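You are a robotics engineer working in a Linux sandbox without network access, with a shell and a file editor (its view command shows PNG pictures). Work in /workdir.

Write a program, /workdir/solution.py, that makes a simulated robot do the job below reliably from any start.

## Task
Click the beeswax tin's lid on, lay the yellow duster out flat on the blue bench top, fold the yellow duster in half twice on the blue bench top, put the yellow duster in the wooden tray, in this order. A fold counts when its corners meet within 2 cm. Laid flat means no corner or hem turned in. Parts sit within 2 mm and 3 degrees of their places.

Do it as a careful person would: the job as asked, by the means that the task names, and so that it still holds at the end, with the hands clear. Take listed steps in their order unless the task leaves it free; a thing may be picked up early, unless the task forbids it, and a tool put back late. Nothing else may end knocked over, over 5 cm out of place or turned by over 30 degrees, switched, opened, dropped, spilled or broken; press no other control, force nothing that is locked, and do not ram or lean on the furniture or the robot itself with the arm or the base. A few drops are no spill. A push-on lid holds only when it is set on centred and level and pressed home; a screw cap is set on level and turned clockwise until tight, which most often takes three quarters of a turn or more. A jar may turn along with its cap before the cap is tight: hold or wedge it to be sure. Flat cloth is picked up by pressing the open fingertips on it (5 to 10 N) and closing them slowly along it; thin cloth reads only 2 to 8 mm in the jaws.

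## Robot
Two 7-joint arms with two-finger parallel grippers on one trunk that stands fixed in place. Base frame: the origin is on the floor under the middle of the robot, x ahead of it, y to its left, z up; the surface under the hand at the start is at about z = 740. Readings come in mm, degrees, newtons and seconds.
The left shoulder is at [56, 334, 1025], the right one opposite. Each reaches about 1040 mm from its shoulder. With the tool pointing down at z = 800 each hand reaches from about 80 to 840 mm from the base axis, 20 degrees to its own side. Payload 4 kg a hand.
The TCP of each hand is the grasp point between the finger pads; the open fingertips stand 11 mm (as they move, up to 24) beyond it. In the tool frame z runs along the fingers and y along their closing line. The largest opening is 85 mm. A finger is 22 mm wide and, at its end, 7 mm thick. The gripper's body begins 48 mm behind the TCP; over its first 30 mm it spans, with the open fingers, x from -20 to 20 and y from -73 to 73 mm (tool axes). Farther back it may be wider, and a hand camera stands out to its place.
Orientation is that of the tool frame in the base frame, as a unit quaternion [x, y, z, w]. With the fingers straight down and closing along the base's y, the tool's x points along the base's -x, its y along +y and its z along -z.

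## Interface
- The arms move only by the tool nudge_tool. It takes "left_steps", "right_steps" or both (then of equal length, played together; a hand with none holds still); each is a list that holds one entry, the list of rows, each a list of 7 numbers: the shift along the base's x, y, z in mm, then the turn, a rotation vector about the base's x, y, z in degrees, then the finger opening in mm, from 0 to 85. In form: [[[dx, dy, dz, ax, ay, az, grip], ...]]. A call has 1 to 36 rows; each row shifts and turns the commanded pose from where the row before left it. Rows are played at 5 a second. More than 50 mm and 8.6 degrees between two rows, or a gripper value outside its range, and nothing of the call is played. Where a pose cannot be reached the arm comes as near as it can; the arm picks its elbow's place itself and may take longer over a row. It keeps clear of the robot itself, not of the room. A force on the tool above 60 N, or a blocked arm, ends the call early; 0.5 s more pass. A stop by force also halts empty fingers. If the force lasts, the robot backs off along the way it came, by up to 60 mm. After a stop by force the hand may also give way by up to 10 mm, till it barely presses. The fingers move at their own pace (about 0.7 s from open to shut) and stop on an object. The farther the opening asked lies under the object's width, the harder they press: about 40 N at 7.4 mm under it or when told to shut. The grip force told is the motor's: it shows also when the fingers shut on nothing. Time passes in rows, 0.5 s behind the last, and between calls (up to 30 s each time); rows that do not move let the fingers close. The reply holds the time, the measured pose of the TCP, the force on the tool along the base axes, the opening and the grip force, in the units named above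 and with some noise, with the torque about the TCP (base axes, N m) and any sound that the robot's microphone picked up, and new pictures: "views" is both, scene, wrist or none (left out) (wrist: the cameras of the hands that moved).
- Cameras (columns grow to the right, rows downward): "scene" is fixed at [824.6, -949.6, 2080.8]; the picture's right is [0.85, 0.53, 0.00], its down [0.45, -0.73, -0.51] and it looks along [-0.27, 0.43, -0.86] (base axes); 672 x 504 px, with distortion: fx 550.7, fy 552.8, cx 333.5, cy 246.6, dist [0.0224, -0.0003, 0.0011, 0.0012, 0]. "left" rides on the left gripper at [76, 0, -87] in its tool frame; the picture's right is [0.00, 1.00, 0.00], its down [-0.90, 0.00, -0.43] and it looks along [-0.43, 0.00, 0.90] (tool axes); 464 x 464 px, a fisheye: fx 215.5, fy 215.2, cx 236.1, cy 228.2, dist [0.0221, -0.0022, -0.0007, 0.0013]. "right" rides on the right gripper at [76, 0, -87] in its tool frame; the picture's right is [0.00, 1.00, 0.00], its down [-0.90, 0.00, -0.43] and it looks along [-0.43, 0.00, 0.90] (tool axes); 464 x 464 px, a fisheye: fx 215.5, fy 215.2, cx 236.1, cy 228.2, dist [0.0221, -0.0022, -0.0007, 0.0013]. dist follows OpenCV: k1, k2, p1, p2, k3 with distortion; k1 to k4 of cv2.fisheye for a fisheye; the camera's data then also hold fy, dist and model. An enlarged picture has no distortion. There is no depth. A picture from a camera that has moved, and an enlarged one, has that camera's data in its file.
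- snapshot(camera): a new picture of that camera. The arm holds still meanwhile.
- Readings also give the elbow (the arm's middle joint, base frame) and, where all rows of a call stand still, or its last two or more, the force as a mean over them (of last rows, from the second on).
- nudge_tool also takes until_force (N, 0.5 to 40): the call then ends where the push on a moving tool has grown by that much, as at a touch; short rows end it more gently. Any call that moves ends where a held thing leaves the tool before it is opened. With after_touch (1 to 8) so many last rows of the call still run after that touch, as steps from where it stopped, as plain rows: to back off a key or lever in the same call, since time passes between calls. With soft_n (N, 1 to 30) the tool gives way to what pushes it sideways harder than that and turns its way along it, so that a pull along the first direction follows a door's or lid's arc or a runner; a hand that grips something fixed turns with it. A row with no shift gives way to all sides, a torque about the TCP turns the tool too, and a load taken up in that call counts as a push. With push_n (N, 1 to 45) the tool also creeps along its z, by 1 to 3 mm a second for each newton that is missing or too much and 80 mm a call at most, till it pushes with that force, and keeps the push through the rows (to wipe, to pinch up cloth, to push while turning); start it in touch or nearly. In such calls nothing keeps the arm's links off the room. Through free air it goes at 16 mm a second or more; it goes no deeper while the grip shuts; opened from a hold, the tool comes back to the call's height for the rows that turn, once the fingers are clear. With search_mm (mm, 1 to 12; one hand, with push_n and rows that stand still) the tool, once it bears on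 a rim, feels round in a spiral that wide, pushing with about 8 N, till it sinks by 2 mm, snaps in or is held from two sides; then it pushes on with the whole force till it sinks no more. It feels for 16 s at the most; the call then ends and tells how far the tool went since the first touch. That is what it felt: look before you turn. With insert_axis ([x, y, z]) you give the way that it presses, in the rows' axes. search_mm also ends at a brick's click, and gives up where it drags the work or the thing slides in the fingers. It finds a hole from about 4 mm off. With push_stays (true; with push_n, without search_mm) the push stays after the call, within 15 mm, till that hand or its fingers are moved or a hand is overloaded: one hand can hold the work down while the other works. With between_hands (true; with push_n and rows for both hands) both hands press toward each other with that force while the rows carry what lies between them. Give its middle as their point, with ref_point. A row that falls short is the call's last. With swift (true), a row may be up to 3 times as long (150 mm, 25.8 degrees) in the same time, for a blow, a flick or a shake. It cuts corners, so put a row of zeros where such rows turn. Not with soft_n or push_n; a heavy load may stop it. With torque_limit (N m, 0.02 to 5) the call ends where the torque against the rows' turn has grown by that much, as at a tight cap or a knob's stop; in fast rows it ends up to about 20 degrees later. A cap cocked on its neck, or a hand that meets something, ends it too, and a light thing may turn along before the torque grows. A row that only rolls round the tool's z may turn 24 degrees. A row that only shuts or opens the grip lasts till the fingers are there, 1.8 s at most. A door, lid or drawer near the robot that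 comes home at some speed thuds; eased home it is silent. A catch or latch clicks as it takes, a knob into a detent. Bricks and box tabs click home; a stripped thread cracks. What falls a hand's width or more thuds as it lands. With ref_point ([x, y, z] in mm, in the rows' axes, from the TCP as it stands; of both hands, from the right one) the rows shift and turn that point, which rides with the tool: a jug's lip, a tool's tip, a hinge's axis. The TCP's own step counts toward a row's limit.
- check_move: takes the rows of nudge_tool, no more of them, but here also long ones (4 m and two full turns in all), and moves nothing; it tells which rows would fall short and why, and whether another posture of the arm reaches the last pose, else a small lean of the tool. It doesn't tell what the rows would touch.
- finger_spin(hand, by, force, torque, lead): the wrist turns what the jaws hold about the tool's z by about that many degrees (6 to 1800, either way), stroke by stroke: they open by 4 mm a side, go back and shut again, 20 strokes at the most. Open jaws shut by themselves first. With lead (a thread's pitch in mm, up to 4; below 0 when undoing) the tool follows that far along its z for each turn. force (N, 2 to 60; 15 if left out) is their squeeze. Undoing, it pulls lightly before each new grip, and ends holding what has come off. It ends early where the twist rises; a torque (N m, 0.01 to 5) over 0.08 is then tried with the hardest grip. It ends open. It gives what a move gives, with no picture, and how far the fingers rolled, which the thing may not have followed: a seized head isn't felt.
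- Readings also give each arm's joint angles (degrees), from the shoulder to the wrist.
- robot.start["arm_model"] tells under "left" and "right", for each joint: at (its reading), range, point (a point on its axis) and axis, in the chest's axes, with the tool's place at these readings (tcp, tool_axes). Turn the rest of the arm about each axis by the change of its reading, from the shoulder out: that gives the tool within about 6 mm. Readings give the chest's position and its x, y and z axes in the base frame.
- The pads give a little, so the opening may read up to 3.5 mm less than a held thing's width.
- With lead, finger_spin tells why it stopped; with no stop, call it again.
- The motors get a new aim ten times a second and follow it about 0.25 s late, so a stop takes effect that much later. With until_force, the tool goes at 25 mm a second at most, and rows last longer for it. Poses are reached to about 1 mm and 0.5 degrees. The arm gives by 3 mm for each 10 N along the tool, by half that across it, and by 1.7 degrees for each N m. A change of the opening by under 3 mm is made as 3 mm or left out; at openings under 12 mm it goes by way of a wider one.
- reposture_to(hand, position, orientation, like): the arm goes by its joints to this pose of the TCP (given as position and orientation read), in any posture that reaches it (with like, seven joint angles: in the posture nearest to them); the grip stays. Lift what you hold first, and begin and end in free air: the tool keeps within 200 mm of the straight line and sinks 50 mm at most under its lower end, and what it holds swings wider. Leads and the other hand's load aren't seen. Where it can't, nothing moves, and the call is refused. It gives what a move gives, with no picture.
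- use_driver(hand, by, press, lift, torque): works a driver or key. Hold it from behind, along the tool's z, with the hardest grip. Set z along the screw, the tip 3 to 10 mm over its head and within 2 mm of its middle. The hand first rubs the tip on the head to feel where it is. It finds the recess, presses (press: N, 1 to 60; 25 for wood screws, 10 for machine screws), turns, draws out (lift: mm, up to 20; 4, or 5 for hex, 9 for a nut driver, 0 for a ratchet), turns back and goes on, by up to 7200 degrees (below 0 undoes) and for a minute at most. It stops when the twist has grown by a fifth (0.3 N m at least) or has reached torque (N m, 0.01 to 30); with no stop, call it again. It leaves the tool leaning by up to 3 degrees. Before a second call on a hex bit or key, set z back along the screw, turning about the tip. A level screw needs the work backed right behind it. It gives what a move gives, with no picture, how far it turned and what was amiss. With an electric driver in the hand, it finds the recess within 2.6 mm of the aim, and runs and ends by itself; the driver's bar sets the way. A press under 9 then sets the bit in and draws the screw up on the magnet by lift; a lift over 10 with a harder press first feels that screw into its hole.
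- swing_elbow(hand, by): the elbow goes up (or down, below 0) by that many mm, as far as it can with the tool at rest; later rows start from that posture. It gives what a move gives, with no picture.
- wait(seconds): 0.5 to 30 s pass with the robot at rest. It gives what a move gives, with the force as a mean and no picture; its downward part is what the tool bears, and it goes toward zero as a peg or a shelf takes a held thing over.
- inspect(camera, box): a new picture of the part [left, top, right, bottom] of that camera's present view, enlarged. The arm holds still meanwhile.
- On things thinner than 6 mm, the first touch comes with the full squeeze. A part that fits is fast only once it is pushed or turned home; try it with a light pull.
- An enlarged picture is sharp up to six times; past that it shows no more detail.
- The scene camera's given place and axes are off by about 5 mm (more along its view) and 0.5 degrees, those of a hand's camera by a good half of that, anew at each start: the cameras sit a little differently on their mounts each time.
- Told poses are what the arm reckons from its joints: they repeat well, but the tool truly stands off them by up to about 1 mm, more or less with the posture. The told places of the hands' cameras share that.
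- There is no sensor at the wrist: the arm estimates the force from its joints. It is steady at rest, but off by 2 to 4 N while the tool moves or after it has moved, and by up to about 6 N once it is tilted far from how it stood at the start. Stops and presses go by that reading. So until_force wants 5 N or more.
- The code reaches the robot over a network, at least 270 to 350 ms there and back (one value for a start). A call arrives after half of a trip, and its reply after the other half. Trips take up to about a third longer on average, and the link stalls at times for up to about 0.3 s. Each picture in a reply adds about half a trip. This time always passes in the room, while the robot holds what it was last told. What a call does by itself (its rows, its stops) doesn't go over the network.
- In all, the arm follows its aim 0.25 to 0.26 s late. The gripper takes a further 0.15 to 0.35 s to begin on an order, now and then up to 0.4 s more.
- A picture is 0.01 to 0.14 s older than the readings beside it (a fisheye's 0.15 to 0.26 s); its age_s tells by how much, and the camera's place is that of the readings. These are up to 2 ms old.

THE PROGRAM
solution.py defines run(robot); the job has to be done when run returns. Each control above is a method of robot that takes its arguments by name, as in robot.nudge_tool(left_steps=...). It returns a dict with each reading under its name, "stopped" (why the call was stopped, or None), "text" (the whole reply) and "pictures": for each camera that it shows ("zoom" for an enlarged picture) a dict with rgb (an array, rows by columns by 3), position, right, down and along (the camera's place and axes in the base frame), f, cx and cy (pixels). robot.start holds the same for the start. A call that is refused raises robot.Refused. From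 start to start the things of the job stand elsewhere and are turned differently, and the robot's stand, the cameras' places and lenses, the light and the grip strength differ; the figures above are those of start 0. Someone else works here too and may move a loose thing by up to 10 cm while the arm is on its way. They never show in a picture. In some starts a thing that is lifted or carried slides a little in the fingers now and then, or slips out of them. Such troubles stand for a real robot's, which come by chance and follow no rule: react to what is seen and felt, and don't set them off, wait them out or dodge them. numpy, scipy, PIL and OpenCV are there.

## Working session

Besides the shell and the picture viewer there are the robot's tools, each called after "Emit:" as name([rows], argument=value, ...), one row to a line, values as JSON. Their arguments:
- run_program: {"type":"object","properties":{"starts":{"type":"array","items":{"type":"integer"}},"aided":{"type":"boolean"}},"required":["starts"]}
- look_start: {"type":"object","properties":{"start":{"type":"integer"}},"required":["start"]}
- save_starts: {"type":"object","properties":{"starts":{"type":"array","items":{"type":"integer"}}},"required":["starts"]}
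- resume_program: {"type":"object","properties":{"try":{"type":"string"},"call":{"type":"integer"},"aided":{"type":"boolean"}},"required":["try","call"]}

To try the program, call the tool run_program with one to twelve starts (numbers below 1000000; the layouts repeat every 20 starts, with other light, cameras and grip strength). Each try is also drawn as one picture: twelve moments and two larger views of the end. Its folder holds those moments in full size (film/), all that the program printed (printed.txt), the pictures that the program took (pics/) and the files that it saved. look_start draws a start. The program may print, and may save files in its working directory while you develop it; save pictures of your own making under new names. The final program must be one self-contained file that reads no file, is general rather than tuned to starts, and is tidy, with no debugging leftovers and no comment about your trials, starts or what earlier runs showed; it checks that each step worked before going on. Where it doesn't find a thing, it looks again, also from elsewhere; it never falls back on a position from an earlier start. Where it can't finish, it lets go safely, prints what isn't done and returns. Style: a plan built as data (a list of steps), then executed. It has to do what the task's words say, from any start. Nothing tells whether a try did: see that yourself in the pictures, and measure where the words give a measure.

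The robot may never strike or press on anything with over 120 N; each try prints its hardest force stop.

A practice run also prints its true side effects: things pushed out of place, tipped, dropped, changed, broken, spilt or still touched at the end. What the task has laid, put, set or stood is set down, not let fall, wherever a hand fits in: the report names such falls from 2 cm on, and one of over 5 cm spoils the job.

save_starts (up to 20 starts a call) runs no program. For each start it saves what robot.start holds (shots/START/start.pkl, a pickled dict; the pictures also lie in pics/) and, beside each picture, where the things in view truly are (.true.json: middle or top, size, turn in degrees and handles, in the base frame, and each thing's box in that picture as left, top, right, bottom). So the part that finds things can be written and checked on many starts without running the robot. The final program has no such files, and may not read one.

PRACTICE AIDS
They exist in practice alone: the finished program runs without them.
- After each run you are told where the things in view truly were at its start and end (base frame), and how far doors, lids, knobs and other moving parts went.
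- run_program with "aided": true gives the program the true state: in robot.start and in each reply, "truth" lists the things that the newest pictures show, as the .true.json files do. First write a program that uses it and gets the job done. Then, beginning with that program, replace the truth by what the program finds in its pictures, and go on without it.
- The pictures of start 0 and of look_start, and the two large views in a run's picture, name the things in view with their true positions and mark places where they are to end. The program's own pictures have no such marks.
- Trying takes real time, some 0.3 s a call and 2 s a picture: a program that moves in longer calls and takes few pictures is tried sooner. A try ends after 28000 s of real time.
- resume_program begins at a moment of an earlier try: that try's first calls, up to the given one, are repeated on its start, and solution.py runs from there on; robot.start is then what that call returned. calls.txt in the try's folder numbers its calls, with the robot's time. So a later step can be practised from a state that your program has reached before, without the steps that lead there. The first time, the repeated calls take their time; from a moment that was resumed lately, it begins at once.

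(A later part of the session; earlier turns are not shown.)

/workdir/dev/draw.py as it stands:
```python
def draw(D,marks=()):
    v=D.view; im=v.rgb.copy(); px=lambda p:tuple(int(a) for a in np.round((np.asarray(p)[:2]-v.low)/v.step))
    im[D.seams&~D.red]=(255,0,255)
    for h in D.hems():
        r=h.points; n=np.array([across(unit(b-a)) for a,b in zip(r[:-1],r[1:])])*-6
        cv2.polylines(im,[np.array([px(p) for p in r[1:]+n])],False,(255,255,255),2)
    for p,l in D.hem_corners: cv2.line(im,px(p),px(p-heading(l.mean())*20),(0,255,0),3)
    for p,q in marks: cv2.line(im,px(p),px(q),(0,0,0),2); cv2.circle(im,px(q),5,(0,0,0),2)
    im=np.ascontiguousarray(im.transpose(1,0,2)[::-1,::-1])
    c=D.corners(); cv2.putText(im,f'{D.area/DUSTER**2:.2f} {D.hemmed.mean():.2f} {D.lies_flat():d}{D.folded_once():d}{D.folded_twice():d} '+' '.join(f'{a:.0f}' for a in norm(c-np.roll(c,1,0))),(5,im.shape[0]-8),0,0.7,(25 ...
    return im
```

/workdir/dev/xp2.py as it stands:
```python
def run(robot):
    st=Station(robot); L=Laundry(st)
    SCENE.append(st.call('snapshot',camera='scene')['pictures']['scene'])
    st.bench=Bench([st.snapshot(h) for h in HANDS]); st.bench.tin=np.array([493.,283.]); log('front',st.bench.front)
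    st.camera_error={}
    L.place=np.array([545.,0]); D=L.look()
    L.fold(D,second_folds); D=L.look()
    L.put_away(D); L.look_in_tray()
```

View /workdir/dev/s.png

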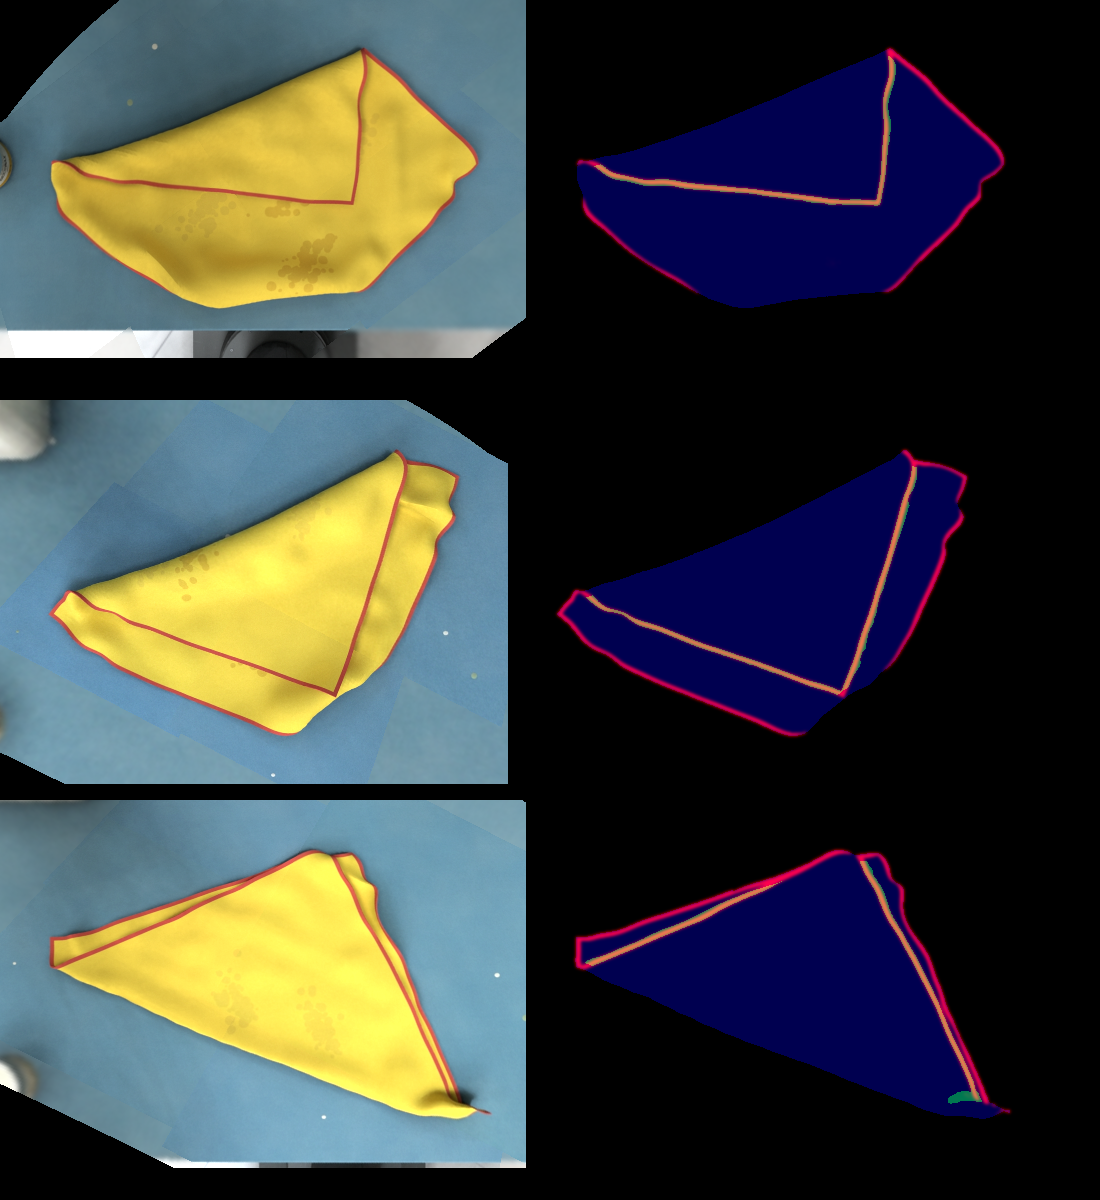

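```bash
cd /workdir/dev; ls; wc -l core.py see.py plan.py job.py draw.py dbg.py xp2.py
```

```text
brief.py
colors.py
core.py
d.png
dbg.py
draw.py
f.sh
heaps.py
job.py
kin.py
lb.sh
ld.py
lg.sh
looks.py
mk.sh
multi.py
old
old2
pic.py
plan.py
s.png
scene0.png
scene12.png
scene18.png
scene6.png
see.py
sh.py
sheet.py
show.py
sj.py
t1.py
t2.py
t3.py
t4.py
t5.py
t6.py
t7.py
t8.py
v025
xp.py
xp2.py
  278 core.py
  344 see.py
  233 plan.py
  433 job.py
   11 draw.py
   87 dbg.py
    8 xp2.py
 1394 total
```

```bash
cd /workdir/dev; cat core.py
```

```text
"""Close the beeswax tin, lay the duster flat, fold it twice and put it in the tray.

Lengths are in mm and angles in degrees, in the robot's base frame.
"""
import contextlib
import functools
import itertools
from collections import namedtuple

import cv2
import numpy as np
from scipy import ndimage
from scipy.spatial.transform import Rotation

HANDS = ("left", "right")
SIDE = {"left": 1, "right": -1}
SHOULDER = {"left": np.array([60.0, 330.0, 1025.0]), "right": np.array([60.0, -330.0, 1025.0])}
UP = np.array([0.0, 0.0, 1.0])
FINGER = 23.0           # from the TCP to the ends of the shut fingers
WRIST = 333.0           # from there back to the wrist
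REACH = (275.0, 705.0)  # comfortable distances of the wrist from its shoulder
CAMERA = 76.0           # how far a hand's camera stands out from the fingers' axis
CAMERA_BACK = 110.0     # how far it sits behind the fingertips
HAND_WIDTH = 196.0      # the room that a hand needs there
BENCH = 740.0           # height of the bench top
BENCH_DEPTH = 570.0     # how far back from its front edge it may be used
LID, TIN, SHUT_TIN = 11.0, 28.0, 30.0    # heights of the lid, the tin, and both together
TRAY, TRAY_RIM = 240.0, 30.0             # the tray's width and height
DUSTER = 330.0                           # length of the duster's side
HEM_TINT = np.array([0.82, 0.35, 0.88])  # colour of its hem, as shares of its yellow
PRESS = 7.5             # newtons on the fingertips while they pinch


class Setback(Exception):
    """An attempt went wrong in a way that a fresh look and another try may mend."""


# ---------------------------------------------------------------- geometry

def norm(v):
    return np.linalg.norm(v, axis=-1)


def unit(v):
    return np.asarray(v, float) / max(norm(v), 1e-9)


def heading(angle):
    return np.array([np.cos(np.radians(angle)), np.sin(np.radians(angle))])


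def azimuth(v):
    return float(np.degrees(np.arctan2(v[1], v[0])))


def wrap(angle):
    return (angle + 180.0) % 360.0 - 180.0


def across(v):
    """The vector turned a quarter turn to the left."""
    return np.array([-v[1], v[0]])


def above(xy, height):
    return np.array([xy[0], xy[1], BENCH + height])


def other(hand):
    return HANDS[1 - HANDS.index(hand)]


class Pose(namedtuple("Pose", "tip yaw lean")):
    """A hand's pose: where its fingertips are, the azimuth of its camera's side,
    and the level vector (in degrees) by which its fingers lean off straight down."""

    def rotation(self):
        tilt = Rotation.from_rotvec([self.lean[1], -self.lean[0], 0.0], degrees=True)
        return tilt * Rotation.from_euler("xz", [180.0, self.yaw], degrees=True)

    def behind(self, by):
        return self.tip - self.rotation().apply([0.0, 0.0, by])

    def tcp(self):
        return self.behind(FINGER)

    def shifted(self, by):
        return Pose(self.tip + by, self.yaw, self.lean)

    def towards(self, other, share):
        return Pose(*(a + (b - a) * share for a, b in zip(self, other)))


def outward(hand, point):
    """Azimuth from the shoulder to a point; the wrist's roll is centred with the camera on this side."""
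    return azimuth(point[:2] - SHOULDER[hand][:2])


def overreach(hand, tip, lean):
    angle = np.radians(norm(lean))
    wrist = tip - WRIST * np.r_[np.sin(angle) * unit(lean), -np.cos(angle)]
    distance = norm(wrist - SHOULDER[hand])
    return max(distance - REACH[1], REACH[0] - distance, 0.0)


def free_pose(hand, tip, yaw, aside=(0.0, 0.0)):
    """The most upright pose that reaches a point with ease, leaning along the arm and by `aside`."""
    way = heading(outward(hand, tip))
    least = (tip[2] - 1030.0) / 4.5
    leans = [way * angle + aside for angle in sorted(np.arange(least if least > 0 else -25.0, 66.0), key=abs)]
    return Pose(tip, yaw, min(leans, key=lambda lean: overreach(hand, tip, lean)))


def level_poses(hand, tip, yaw):
    """Poses that reach a point with both fingertips equally high, the most upright first."""
    leans = [heading(yaw) * angle for angle in sorted(range(-30, 31, 2), key=abs)]
    return [Pose(tip + UP * 0.19 * norm(lean), yaw, lean) for lean in leans if overreach(hand, tip, lean) == 0]


def apart(first, second):
    """Whether two hands have room for each other's cameras."""
    return norm(first.behind(CAMERA_BACK) - second.behind(CAMERA_BACK)) >= HAND_WIDTH


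def side_by_side(choices):
    """The most upright poses, one from each hand's list, that keep the hands apart; or None."""
    fitting = [poses for poses in itertools.product(*choices.values()) if len(poses) == 1 or apart(*poses)]
    return dict(zip(choices, min(fitting, key=lambda poses: sum(pose.lean @ pose.lean for pose in poses)))) if fitting else None


def splay(offset):
    """The lean that keeps a hand clear of the other, when it is so far from the middle between them."""
    sine = max(HAND_WIDTH / 2 + 2 - norm(offset), 0.0) / CAMERA_BACK
    return -unit(offset) * np.degrees(np.arcsin(sine))


def yaw_for(hand, point, closing, then=0.0):
    """The yaw that closes the jaws along a direction and leaves room to turn on by `then`."""
    centre = outward(hand, point) - then / 2
    return centre + (azimuth(closing) - centre) % 180.0 - 90.0


def parked(hand):
    tip = np.array([400.0, 480.0 * SIDE[hand], 1030.0])
    return Pose(tip, outward(hand, tip), np.zeros(2))


def look_pose(hand, place, height, turns=(0, 50, -50, 90, -90)):
    """A pose from which the hand's camera sees a place from above, clear of the fingers."""
    way = heading(outward(hand, place))
    poses = []
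    for lean, turn in itertools.product(range(0, 46, 3), turns):
        pose = Pose(above(place - way * height * np.tan(np.radians(lean)), height), azimuth(way) + turn, way * lean)
        pose = pose.shifted(np.r_[-CAMERA * heading(pose.yaw), 0.0])
        poses.append((overreach(hand, pose.tip, pose.lean) + 0.01 * lean + 0.0001 * abs(turn), pose))
    return min(poses, key=lambda entry: entry[0])[1]


# ---------------------------------------------------------------- moving

class Arms:
    """The robot's two arms, moved through lists of poses."""

    def __init__(self, robot):
        self.robot = robot
        self.state = dict(robot.start)
        self.opening = {hand: 85.0 for hand in HANDS}
        self.sounds = ""

    def call(self, control, **arguments):
        reply = getattr(self.robot, control)(**arguments)
        self.state.update(reply)
        self.sounds += "".join(line for line in reply["text"].splitlines() if "heard" in line)
        return reply

    def gap(self, hand):
        return self.state[hand + "_finger_gap"]

    def squeeze(self, hand):
        return self.state[hand + "_grip_force"]

    def pose(self, hand):
        rotation = Rotation.from_quat(self.state[hand + "_orientation"])
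        along = rotation.apply(UP)
        tip = np.array(self.state[hand + "_position"]) + FINGER * along
        lean = unit(along[:2]) * np.degrees(np.arccos(np.clip(-along[2], -1, 1)))
        yaw = azimuth((rotation * Pose(tip, 0.0, lean).rotation().inv()).apply([1.0, 0.0, 0.0]))
        centre = outward(hand, tip)
        return Pose(tip, centre + wrap(yaw - centre), lean)

    def rows(self, paths, speed, turn, tilting=8.0):
        """Rows that lead each hand through its poses, the hands keeping in step."""
        now = {hand: self.pose(hand) for hand in paths}
        rows = {hand: [] for hand in paths}
        legs = [dict(zip(paths, poses)) for poses in zip(*paths.values())]
        for leg, pace in zip(legs, np.broadcast_to(speed, len(legs))):
            count = 1
            for hand, goal in leg.items():
                tilt = norm(goal.lean - now[hand].lean)
                swing = np.hypot(goal.yaw - now[hand].yaw, tilt)
                count = max(count, 5 * norm(goal.tip - now[hand].tip) / pace, swing / turn, tilt / tilting)
            shares = np.linspace(0, 1, int(np.ceil(count)) + 1)
            for hand, goal in leg.items():
                poses = [now[hand].towards(goal, share) for share in shares]
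                for a, b in zip(poses, poses[1:]):
                    spin = (b.rotation() * a.rotation().inv()).as_rotvec(degrees=True)
                    rows[hand].append([*(b.tcp() - a.tcp()), *spin, self.opening[hand]])
                now[hand] = goal
        return rows

    @staticmethod
    def steps(rows, part=slice(None)):
        return {hand + "_steps": [np.round(own[part], 3).tolist()] for hand, own in rows.items()}

    def play(self, rows, **options):
        every = np.concatenate(list(rows.values()))
        if norm(every[:, :3]).max() > 49.5 or norm(every[:, 3:6]).max() > 8.5:
            options["swift"] = True
        for first in range(0, len(every) // len(rows), 36):
            reply = self.call("nudge_tool", **self.steps(rows, slice(first, first + 36)), **options)
            if reply["stopped"]:
                break
        return reply

    def miss(self, goals):
        return max(norm(self.pose(hand).tip - goal.tip) for hand, goal in goals.items())

    def move(self, paths, speed=200.0, turn=8.0):
        """Move through free air; a move that is cut short is a setback."""
        goals = {hand: path[-1] for hand, path in paths.items()}
        reply = self.play(self.rows(paths, speed, turn))
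        if not reply["stopped"] and self.miss(goals) > 8:
            reply = self.play(self.rows({hand: [goal] for hand, goal in goals.items()}, 100.0, turn))
        if reply["stopped"] or self.miss(goals) > 25:
            raise Setback(reply["stopped"] or "an arm fell short of its goal")

    def lower(self, poses, force=8.0):
        """Go slowly to poses, ending early at a touch."""
        self.play(self.rows({hand: [pose] for hand, pose in poses.items()}, 25.0, 8.0), until_force=force)

    def lift(self, hands, by=80.0):
        now = {hand: self.pose(hand) for hand in hands}
        self.move({hand: [pose.shifted(UP * min(by, 30)), free_pose(hand, pose.tip + UP * by, pose.yaw, pose.lean)]
                   for hand, pose in now.items()})

    def height(self, hand):
        return self.pose(hand).tip[2] - BENCH

    def can_move(self, paths):
        reply = self.call("check_move", **self.steps(self.rows(paths, 2000.0, 60.0, 60.0)))
        return "short" not in reply["text"]

    def stay(self, hands, count=1, opening=None, **options):
        """Rows that stand still, to press or to work the fingers."""
        if opening is not None:
            self.opening.update(dict.fromkeys(hands, opening))
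        return self.play({hand: [[0.0] * 6 + [self.opening[hand]]] * count for hand in hands}, **options)


# ---------------------------------------------------------------- seeing

def project(picture, points):
    """Pixel coordinates of points in the base frame."""
    axes = np.array([picture["right"], picture["down"], picture["along"]])
    local = (points - np.asarray(picture["position"])) @ axes.T
    k = picture.get("dist")
    if picture.get("model") == "fisheye":
        radius = norm(local[..., :2]) + 1e-9
        angle = np.arctan2(radius, local[..., 2])
        scale = angle * np.polyval([k[3], k[2], k[1], k[0], 1.0], angle ** 2) / radius
    else:
        scale = 1.0 / np.maximum(local[..., 2], 1e-3)
        if picture.get("model") == "radial":
            scale = scale * np.polyval([k[1], k[0], 1.0], (norm(local[..., :2]) * scale) ** 2)
    focal = [picture["f"], picture.get("fy", picture["f"])]
    return local[..., :2] * scale[..., None] * focal + [picture["cx"], picture["cy"]]
```

```bash
cd /workdir/dev; cat job.py
```

```text
# ---------------------------------------------------------------- the robot at its bench

class Station(Arms):
    """The arms with their cameras, and what these have seen of the bench."""

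    def __init__(self, robot):
        super().__init__(robot)
        self.bench = None
        self.camera_error = {}

    def corrected(self, hand, picture):
        error = self.pose(hand).rotation().apply(self.camera_error.get(hand, np.zeros(3)))
        return dict(picture, position=picture["position"] - error)

    def snapshot(self, hand):
        return self.corrected(hand, self.call("snapshot", camera=hand)["pictures"][hand])

    def enlarge(self, hand, picture, points):
        pixels = project(picture, points)
        middle, half = (pixels.max(axis=0) + pixels.min(axis=0)) / 2, np.ptp(pixels, axis=0).max() / 2 + 2
        box = np.clip([*(middle - half), *(middle + half)], 0, len(picture["rgb"]) - 1)
        return self.corrected(hand, self.call("inspect", camera=hand, box=[int(edge) for edge in box])["pictures"]["zoom"])

    def view_from(self, hand, pose):
        """A picture from a pose, with the other hand out of the way."""
        self.move({hand: [pose], other(hand): [parked(other(hand))]}, 300, 16)
        return self.snapshot(hand)

    def overview(self, hand, place):
        self.opening[hand] = 85.0
        picture = self.view_from(hand, look_pose(hand, place, 300.0))
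        self.bench.update(picture)
        return picture

    def survey(self, _):
        """Bring both arms to a posture with room for the wrists, and map the bench."""
        for hand, y in (("left", 380.0), ("right", -300.0)):
            pose = Pose(np.array([350.0, y, 1010.0]), 0.0, np.zeros(2))
            self.call("reposture_to", hand=hand, position=pose.tcp().tolist(),
                      orientation=pose.rotation().as_quat().tolist(), like=[0, 10, 0, 100, 0, 70, 0])
        self.bench = Bench([self.snapshot(hand) for hand in HANDS])
        self.overview("right", self.bench.spot(280, 0))

    def calibrate(self, hand, place, height, locate):
        """Find how a camera sits on its mount: its error turns with the hand, while a thing stays put."""
        if hand in self.camera_error:
            return
        axes, places = [], []
        for turn in (85, 0, -85):
            places.append(locate(self.view_from(hand, look_pose(hand, place, height, [turn]))))
            axes.append(np.c_[np.eye(2), self.pose(hand).rotation().as_matrix()[:2, :2]])
        solution = np.linalg.lstsq(np.vstack(axes), np.ravel(places), rcond=None)[0]
        if abs(np.vstack(axes) @ solution - np.ravel(places)).max() > 1.5:
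            raise Setback("something moved while the camera was being checked")
        self.camera_error[hand] = np.r_[solution[2:], 0.0]

    def make_safe(self):
        """Set down whatever is held, on the bench, and lift the open hands."""
        holding = [hand for hand in HANDS if self.opening[hand] < self.gap(hand) - 1.5]
        if holding and max(self.height(hand) for hand in holding) > 20:
            now = {hand: self.pose(hand) for hand in holding}
            middle = np.mean([pose.tip[:2] for pose in now.values()], axis=0)
            spots = middle + np.mgrid[-400:401:20, -400:401:20].reshape(2, -1).T
            spot = min(spots, key=lambda spot: norm(spot - middle) + 20 * sum(
                max(70 - self.bench.clearance(pose.tip[:2] + spot - middle), 0) for pose in now.values()))
            now = {hand: pose.shifted(np.r_[spot - middle, max(BENCH + 45 - pose.tip[2], 0)]) for hand, pose in now.items()}
            self.play(self.rows({hand: [pose] for hand, pose in now.items()}, 120.0, 8.0))
            self.lower({hand: free_pose(hand, above(pose.tip, 0), pose.yaw) for hand, pose in now.items()})
        for hand in holding:
            self.stay([hand], 1, min(self.gap(hand) + 25, 85.0))
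        low = [hand for hand in HANDS if self.height(hand) < 120]
        if low:
            self.lift(low, 110)


class Tin:
    """The beeswax tin and its lid; the left hand's work."""

    HAND = "left"

    def __init__(self, station):
        self.station = station
        self.shut = False

    def look(self):
        """The places of the tin and the lid, unless the tin is shut."""
        station, found = self.station, {}
        for back, aside in ((140, 330), (200, 160), (140, 470), (330, 330), (200, -100)):
            if self.shut or len(found) == 2:
                return found
            spot = station.bench.spot(back, aside)
            for disc in find_discs(station.overview(self.HAND, spot), station.bench, spot, (LID + TIN) / 2, 420.0):
                found.setdefault("lid" if disc.lettered else "tin", disc.place)
        return found

    def middle(self, picture, near, height):
        box = [above(near + heading(angle) * 38, height) for angle in range(0, 360, 45)]
        return disc_middle(self.station.enlarge(self.HAND, picture, np.array(box)), near, height)

    def pick_out(self, picture, near, height, lettered):
        for disc in find_discs(picture, self.station.bench, near, height, 160.0):
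            if disc.lettered == lettered:
                return disc.place
        raise Setback("the tin or its lid is not where it was seen")

    def sight(self, place, height, lettered):
        """The exact middle of the lid or the tin, seen from close above, and the picture."""
        for _ in range(4):
            picture = self.station.view_from(self.HAND, look_pose(self.HAND, place, height + 15))
            place, aimed = self.pick_out(picture, place, height, lettered), place
            if norm(place - aimed) < 5:
                return self.middle(picture, place, height), picture
        raise Setback("the tin or its lid does not stay put")

    def upright(self, place, height):
        return Pose(above(place, height), self.station.pose(self.HAND).yaw, np.zeros(2))

    def seat(self, picture):
        """Where the lid seems to sit in the jaws, in the hand's own axes."""
        pose = self.station.pose(self.HAND)
        offset = self.middle(picture, pose.tip[:2], pose.tip[2] - BENCH + LID + 1) - pose.tip[:2]
        return pose.rotation().inv().apply(np.r_[offset, 0.0])

    def take_lid(self, place, top):
        station, hand = self.station, self.HAND
        station.opening[hand] = 78.0
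        station.move({hand: [self.upright(place, top + 15)]})
        station.lower({hand: self.upright(place, top - LID - 1)})
        if station.height(hand) > top - LID + 1:
            raise Setback("the fingers met something on their way to the lid")
        station.stay([hand], 2, 50.0)
        if not 55 < station.gap(hand) < 64:
            raise Setback("the jaws missed the lid")

    def set_lid(self, place):
        station, hand = self.station, self.HAND
        station.sounds = ""
        station.move({hand: [self.upright(place, TIN + 14)]})
        station.move({hand: [self.upright(place, TIN + 7)]}, 60)
        station.lower({hand: self.upright(place, TIN - 14)}, 6.0)
        station.stay([hand], 8, push_n=20)
        station.stay([hand], 1, 74.0)
        station.lift([hand], 35)

    def press_home(self, place):
        """Press the lid's middle with the shut fingertips; returns how high its top then is."""
        station, hand = self.station, self.HAND
        station.opening[hand] = 0.0
        station.move({hand: [self.upright(station.pose(hand).tip, 52), self.upright(place, 52)]}, 60)
        station.lower({hand: self.upright(place, SHUT_TIN - 5)}, 6.0)
        station.stay([hand], 10, push_n=36)
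        top = station.height(hand)
        station.lift([hand], 35)
        station.opening[hand] = 85.0
        return top

    def close(self, found):
        station, hand = self.station, self.HAND
        if "lid" not in found:
            raise Setback("the lid is nowhere to be seen")
        if "tin" in found:
            station.calibrate(hand, found["lid"], 120.0, lambda picture: self.middle(
                picture, self.pick_out(picture, found["lid"], LID, True), LID))
            self.take_lid(self.sight(found["lid"], LID, True)[0], LID)
            seat = self.seat(station.snapshot(hand))
            station.lift([hand], 40)
            tin, picture = self.sight(found["tin"], TIN, False)
            if norm(self.seat(picture) - seat) > 4 or station.gap(hand) < 55:
                raise Setback("the lid slid in the jaws")
            self.set_lid(tin)
            found["lid"] = tin
        lid = self.sight(found["lid"], SHUT_TIN + 4, True)[0]
        top = self.press_home(lid)
        if -2 < top - SHUT_TIN < (1.8 if "snap" in station.sounds else 0.9):
            self.shut, station.bench.tin = True, lid
        elif top > SHUT_TIN:
            self.take_lid(self.sight(lid, top, True)[0], top)
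            station.lift([hand], 15)
            raise Setback("the lid did not go home")


class Laundry:
    """The duster, from its heap to the tray."""

    def __init__(self, station):
        self.station = station
        self.place = None       # where the duster was last seen or laid
        self.seen = None        # how it looked, as long as it has not been touched since
        self.tray = None
        self.used = []          # places where it has just been held
        self.shares = []        # how open it was before each move towards flat
        self.chance = np.random.default_rng(0)

    # -------- looking

    def search(self):
        bench = self.station.bench
        spots = [bench.spot(back, aside) for back, aside in ((150, 0), (330, 0), (200, -330), (200, 330))]
        for spot in spots if self.place is None else [self.place] + spots:
            hand = "left" if spot[1] > -240 else "right"
            picture = self.station.overview(hand, spot)
            with contextlib.suppress(Setback):
                return hand, spot, picture, Duster(TopView([picture], spot - 450, spot + 450, 2.0), bench)
        raise Setback("the duster is nowhere to be seen")

    def look(self):
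        """The duster as it lies now, seen from straight above."""
        station = self.station
        if self.seen is not None:
            return self.seen
        for _ in range(3):
            hand, spot, picture, rough = self.search()
            self.place = (rough.outline.min(axis=0) + rough.outline.max(axis=0)) / 2
            if norm(self.place - spot) < 80:
                break
        count = 1 if np.ptp(rough.outline, axis=0).max() < 260 else 4
        spots = rough.view.points[rough.view.grown(rough.mask, 16)]
        sector = (np.degrees(np.arctan2(*(spots - self.place).T[::-1])) - station.pose(hand).yaw) % 360 * count // 360
        pictures = [station.enlarge(hand, picture, np.c_[part, np.full(len(part), BENCH)])
                    for part in (spots[sector == index] for index in range(count)) if len(part) > 50]
        self.seen = Duster(TopView([picture] + pictures, spots.min(axis=0) - 35, spots.max(axis=0) + 35), station.bench)
        return self.seen

    def has_moved(self, duster, hand):
        """Whether a hand that hovers over the duster sees it lie otherwise than it was seen."""
        before = duster.view
        now = TopView([self.station.snapshot(hand)], before.low, before.points[-1, -1] + before.step / 2, before.step)
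        near = now.seen & (norm(now.points - now.eye[:2]) < 170)
        gone = now.blue & before.grown(duster.mask, -12)
        come = now.yellow & before.blue & ~before.grown(duster.mask, 30)
        return (near & (gone | come)).sum() * now.step ** 2 > 500

    def find_tray(self):
        station = self.station
        self.seen = None
        spots = [station.bench.spot(back, aside) for back, aside in ((150, -390), (250, -300), (150, -480))]
        for spot in spots if self.tray is None else [self.tray.centre] + spots:
            tray = find_tray(station.overview("right", spot), spot)
            if tray.match > 0.55:
                self.tray = tray
                return tray
        raise Setback("the tray is nowhere to be seen")

    def look_in_tray(self):
        """None if the folded duster lies in the tray; otherwise the duster as it lies."""
        if self.tray is not None and self.seen is None:
            picture = self.station.overview("right", self.tray.centre)
            tray = find_tray(picture, self.tray.centre)
            view = TopView([picture], tray.centre - 250, tray.centre + 250, 2.0, 15.0)
            cloth = view.points[largest(view.grown(view.grown(view.yellow, -6), 6))] - tray.centre
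            if tray.match > 0.45 and 0.18 < len(cloth) * view.step ** 2 / DUSTER ** 2 < 0.36:
                if max(abs(cloth @ heading(tray.yaw + turn)).max() for turn in (0, 90)) < TRAY / 2 - 3:
                    return None
        return self.look()

    # -------- handling

    def first_possible(self, carries):
        for carry in itertools.islice(filter(None, carries), 14):
            route = [{hand: pose.shifted(UP * 90) for hand, pose in carry.poses.items()}, carry.poses, *carry.route]
            if self.station.can_move({hand: [poses.get(hand, parked(hand)) for poses in route] for hand in HANDS}):
                return carry
        raise Setback("the hands cannot get at the duster")

    def press_on(self, carry, duster=None):
        """Bring the open fingertips down on the duster; if it is given, make sure that it still lies as seen."""
        station, poses = self.station, carry.poses
        station.opening.update({hand: bite.opening for hand, bite in carry.bites.items()})
        paths = {hand: [poses[hand].shifted(UP * by) if hand in poses else parked(hand) for by in (90, 36)] for hand in HANDS}
        self.seen = None
        station.move(paths, [300, 200], 16)
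        if duster is not None and any(self.has_moved(duster, hand) for hand in poses):
            raise Setback("the duster has been moved")
        station.lower(poses, 10.0)
        station.stay(poses, 5, push_n=PRESS)
        if max(station.height(hand) for hand in poses) > 20:
            raise Setback("something hard lies under the fingers")

    def pinch(self, carry, duster=None, thickest=26.0):
        """Press the open fingertips on the cloth and close them along it."""
        station, bites = self.station, carry.bites
        self.press_on(carry, duster)
        station.opening.update(dict.fromkeys(bites, 0.0))
        station.play({hand: [[*(bite.way * bite.opening * bite.lead * share), 0.1 * sway, 0, 0, 0, 0]
                             for share, sway in ((0.35, 1), (0.35, -1), (0.2, 1), (0.08, -1), (0.02, 1), (0, -1))]
                      for hand, bite in bites.items()}, push_n=PRESS)
        if max(station.gap(hand) for hand in bites) > 20:
            station.stay(bites, 4, push_n=PRESS)
        if min(station.squeeze(hand) for hand in bites) < 9:
            station.stay(bites, 4, push_n=2)
        weak = [hand for hand in bites if station.squeeze(hand) < 7 and station.gap(hand) < 4]
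        if weak:
            station.stay(weak, 1, 4.0, push_n=3)
            station.stay(weak, 1, 0.0, push_n=3)
        if not all(1.0 < station.gap(hand) < thickest for hand in bites):
            self.smooth_out(carry, 0.0)
            raise Setback("the pinch did not take the cloth well")

    def follow(self, route):
        """Carry cloth along a route. If a hand loses its hold, the rest is set down without leaving the bench."""
        station, lead = self.station, next(iter(route[0]))
        for _ in range(5):
            corners = [station.pose(lead).tip] + [poses[lead].tip for poses in route]
            reply = station.play(station.rows({hand: [poses[hand] for poses in route] for hand in route[0]}, 180.0, 12.0))
            if "left the tool" not in (reply["stopped"] or ""):
                break
            here = station.pose(lead).tip
            route = route[np.argmin([norm(here - a) + norm(here - b) - norm(a - b) for a, b in zip(corners, corners[1:])]):]
            if min(station.gap(hand) for hand in route[0]) < 1.0:
                route = [poses for poses in route[:-1] if poses[lead].tip[0] > station.bench.front + 40] + route[-1:]
        if reply["stopped"]:
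            raise Setback(reply["stopped"])

    def smooth_out(self, carry, draw):
        """Open the fingers along the bench and draw them on a little, which smooths the pinched ridge out."""
        station, bites = self.station, carry.bites
        station.stay(bites, 3, push_n=5)
        station.opening.update({hand: bite.opening for hand, bite in bites.items()})
        now = {hand: station.pose(hand) for hand in bites}
        middle = np.mean([pose.tip[:2] for pose in now.values()], axis=0)
        shifts = {hand: unit(pose.tip[:2] - middle) * draw / 6 - carry.way(hand, pose) * (bites[hand].opening * bites[hand].lead + draw)
                  for hand, pose in now.items()}
        station.play({hand: [[*(shift * share), 0.1 * sway, 0, 0, 0, bites[hand].opening]
                             for share, sway in ((0.25, 1), (0.2, -1), (0.15, 1), (0.15, -1), (0.15, 1), (0.1, -1))]
                      for hand, shift in shifts.items()}, push_n=5)
        station.lift(bites)

    def tip_over(self, carry, rise):
        """Open the fingers just over the bench, and tip the ridge that stood between them forward."""
        station = self.station
        station.opening.update({hand: station.gap(hand) + 28 for hand in carry.bites})
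        station.stay(carry.bites)
        ahead = {hand: station.pose(hand).shifted(np.r_[carry.ahead * 45, rise]) for hand in carry.bites}
        station.move({hand: [pose, free_pose(hand, pose.tip + UP * 80, pose.yaw, pose.lean)] for hand, pose in ahead.items()},
                     [80, 200])

    # -------- the steps

    def spread(self, duster):
        """One move towards a flat duster. The longer it has not opened further, the more the choice is varied."""
        bench = self.station.bench
        self.shares.append(duster.area / DUSTER ** 2)
        gains = np.diff(np.maximum.accumulate(self.shares), prepend=0) > 0.03
        stale = len(gains) - 1 - np.flatnonzero(gains)[-1]
        hems = sorted(((promise + 12 * stale * self.chance.normal(), carry) for promise, carry in hem_carries(duster, bench)),
                      key=lambda entry: -entry[0])
        hems = [carry for promise, carry in hems if promise > 110 + 20 * stale * (self.shares[-1] < 0.75)]
        hidden = self.shares[-1] > 0.4 and duster.inner_hem.sum() < 250
        tips = itertools.islice(filter(None, tip_carries(duster, bench, self.used, hidden)), 6)
        carry = self.first_possible(itertools.chain(hems[:5], tips, middle_carries(duster, bench)))
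        self.used += [bite.point for bite in carry.bites.values()]
        self.pinch(carry)
        self.place, self.used = carry.goal, [pose.tip[:2] for pose in carry.route[-1].values()]
        self.follow(carry.route)
        if carry.over:
            self.tip_over(carry, 0.0)
        else:
            self.smooth_out(carry, 28.0)

    def fold(self, duster, carries):
        self.shares.clear()
        carry = self.first_possible(carries(duster, self.station.bench))
        self.pinch(carry, duster, 8.0)
        self.place = carry.goal
        self.follow(carry.route)
        self.tip_over(carry, 6.0)

    def put_away(self, duster):
        tray = self.find_tray()
        carry = self.first_possible([tray_carry(duster, tray)])
        self.pinch(carry, duster)
        self.follow(carry.route[:3])
        now = find_tray(self.station.snapshot("right"), tray.centre)
        if now.match > 0.35 and norm(now.centre - tray.centre) > 15:
            self.tray, carry = now, tray_carry(duster, now)
        self.place = carry.goal
        self.follow(carry.route[2:])
        self.tip_over(carry, 10.0)


# ---------------------------------------------------------------- the plan

Step = namedtuple("Step", "goal look done ready act tries")


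def make_plan(station):
    """Each step looks; if it is done the next follows, if it cannot begin the one before is taken up again."""
    tin, laundry = Tin(station), Laundry(station)

    def always(_):
        return True

    return [
        Step("find the bench", lambda: station.bench, bool, always, station.survey, 3),
        Step("click the tin's lid on", tin.look, lambda _: tin.shut, always, tin.close, 8),
        Step("lay the duster out flat", laundry.look, Duster.lies_flat, always, laundry.spread, 30),
        Step("fold the duster in half", laundry.look, Duster.folded_once, Duster.lies_flat,
             lambda duster: laundry.fold(duster, first_folds), 8),
        Step("fold the duster in half again", laundry.look, Duster.folded_twice, Duster.folded_once,
             lambda duster: laundry.fold(duster, second_folds), 8),
        Step("put the duster in the tray", laundry.look_in_tray, lambda duster: duster is None, Duster.folded_twice,
             laundry.put_away, 6),
    ]


def run(robot):
    station = Station(robot)
    plan = make_plan(station)
    tries = [0] * len(plan)
    index = 0
    while index < len(plan):
        step = plan[index]
        try:
            sight = step.look()
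            if step.done(sight):
                index += 1
            elif not step.ready(sight):
                index -= 1
            elif tries[index] >= step.tries:
                break
            else:
                step.act(sight)
                tries[index] += 1
        except (Setback, robot.Refused) as trouble:
            print(f"{step.goal}: {trouble}")
            tries[index] += 1
            with contextlib.suppress(Setback, robot.Refused):
                station.make_safe()
            if tries[index] > step.tries:
                break
    with contextlib.suppress(Setback, robot.Refused):
        station.move({hand: [parked(hand)] for hand in HANDS})
    print("Not done: " + "; ".join(step.goal for step in plan[index:]) if plan[index:] else "Done.")
```

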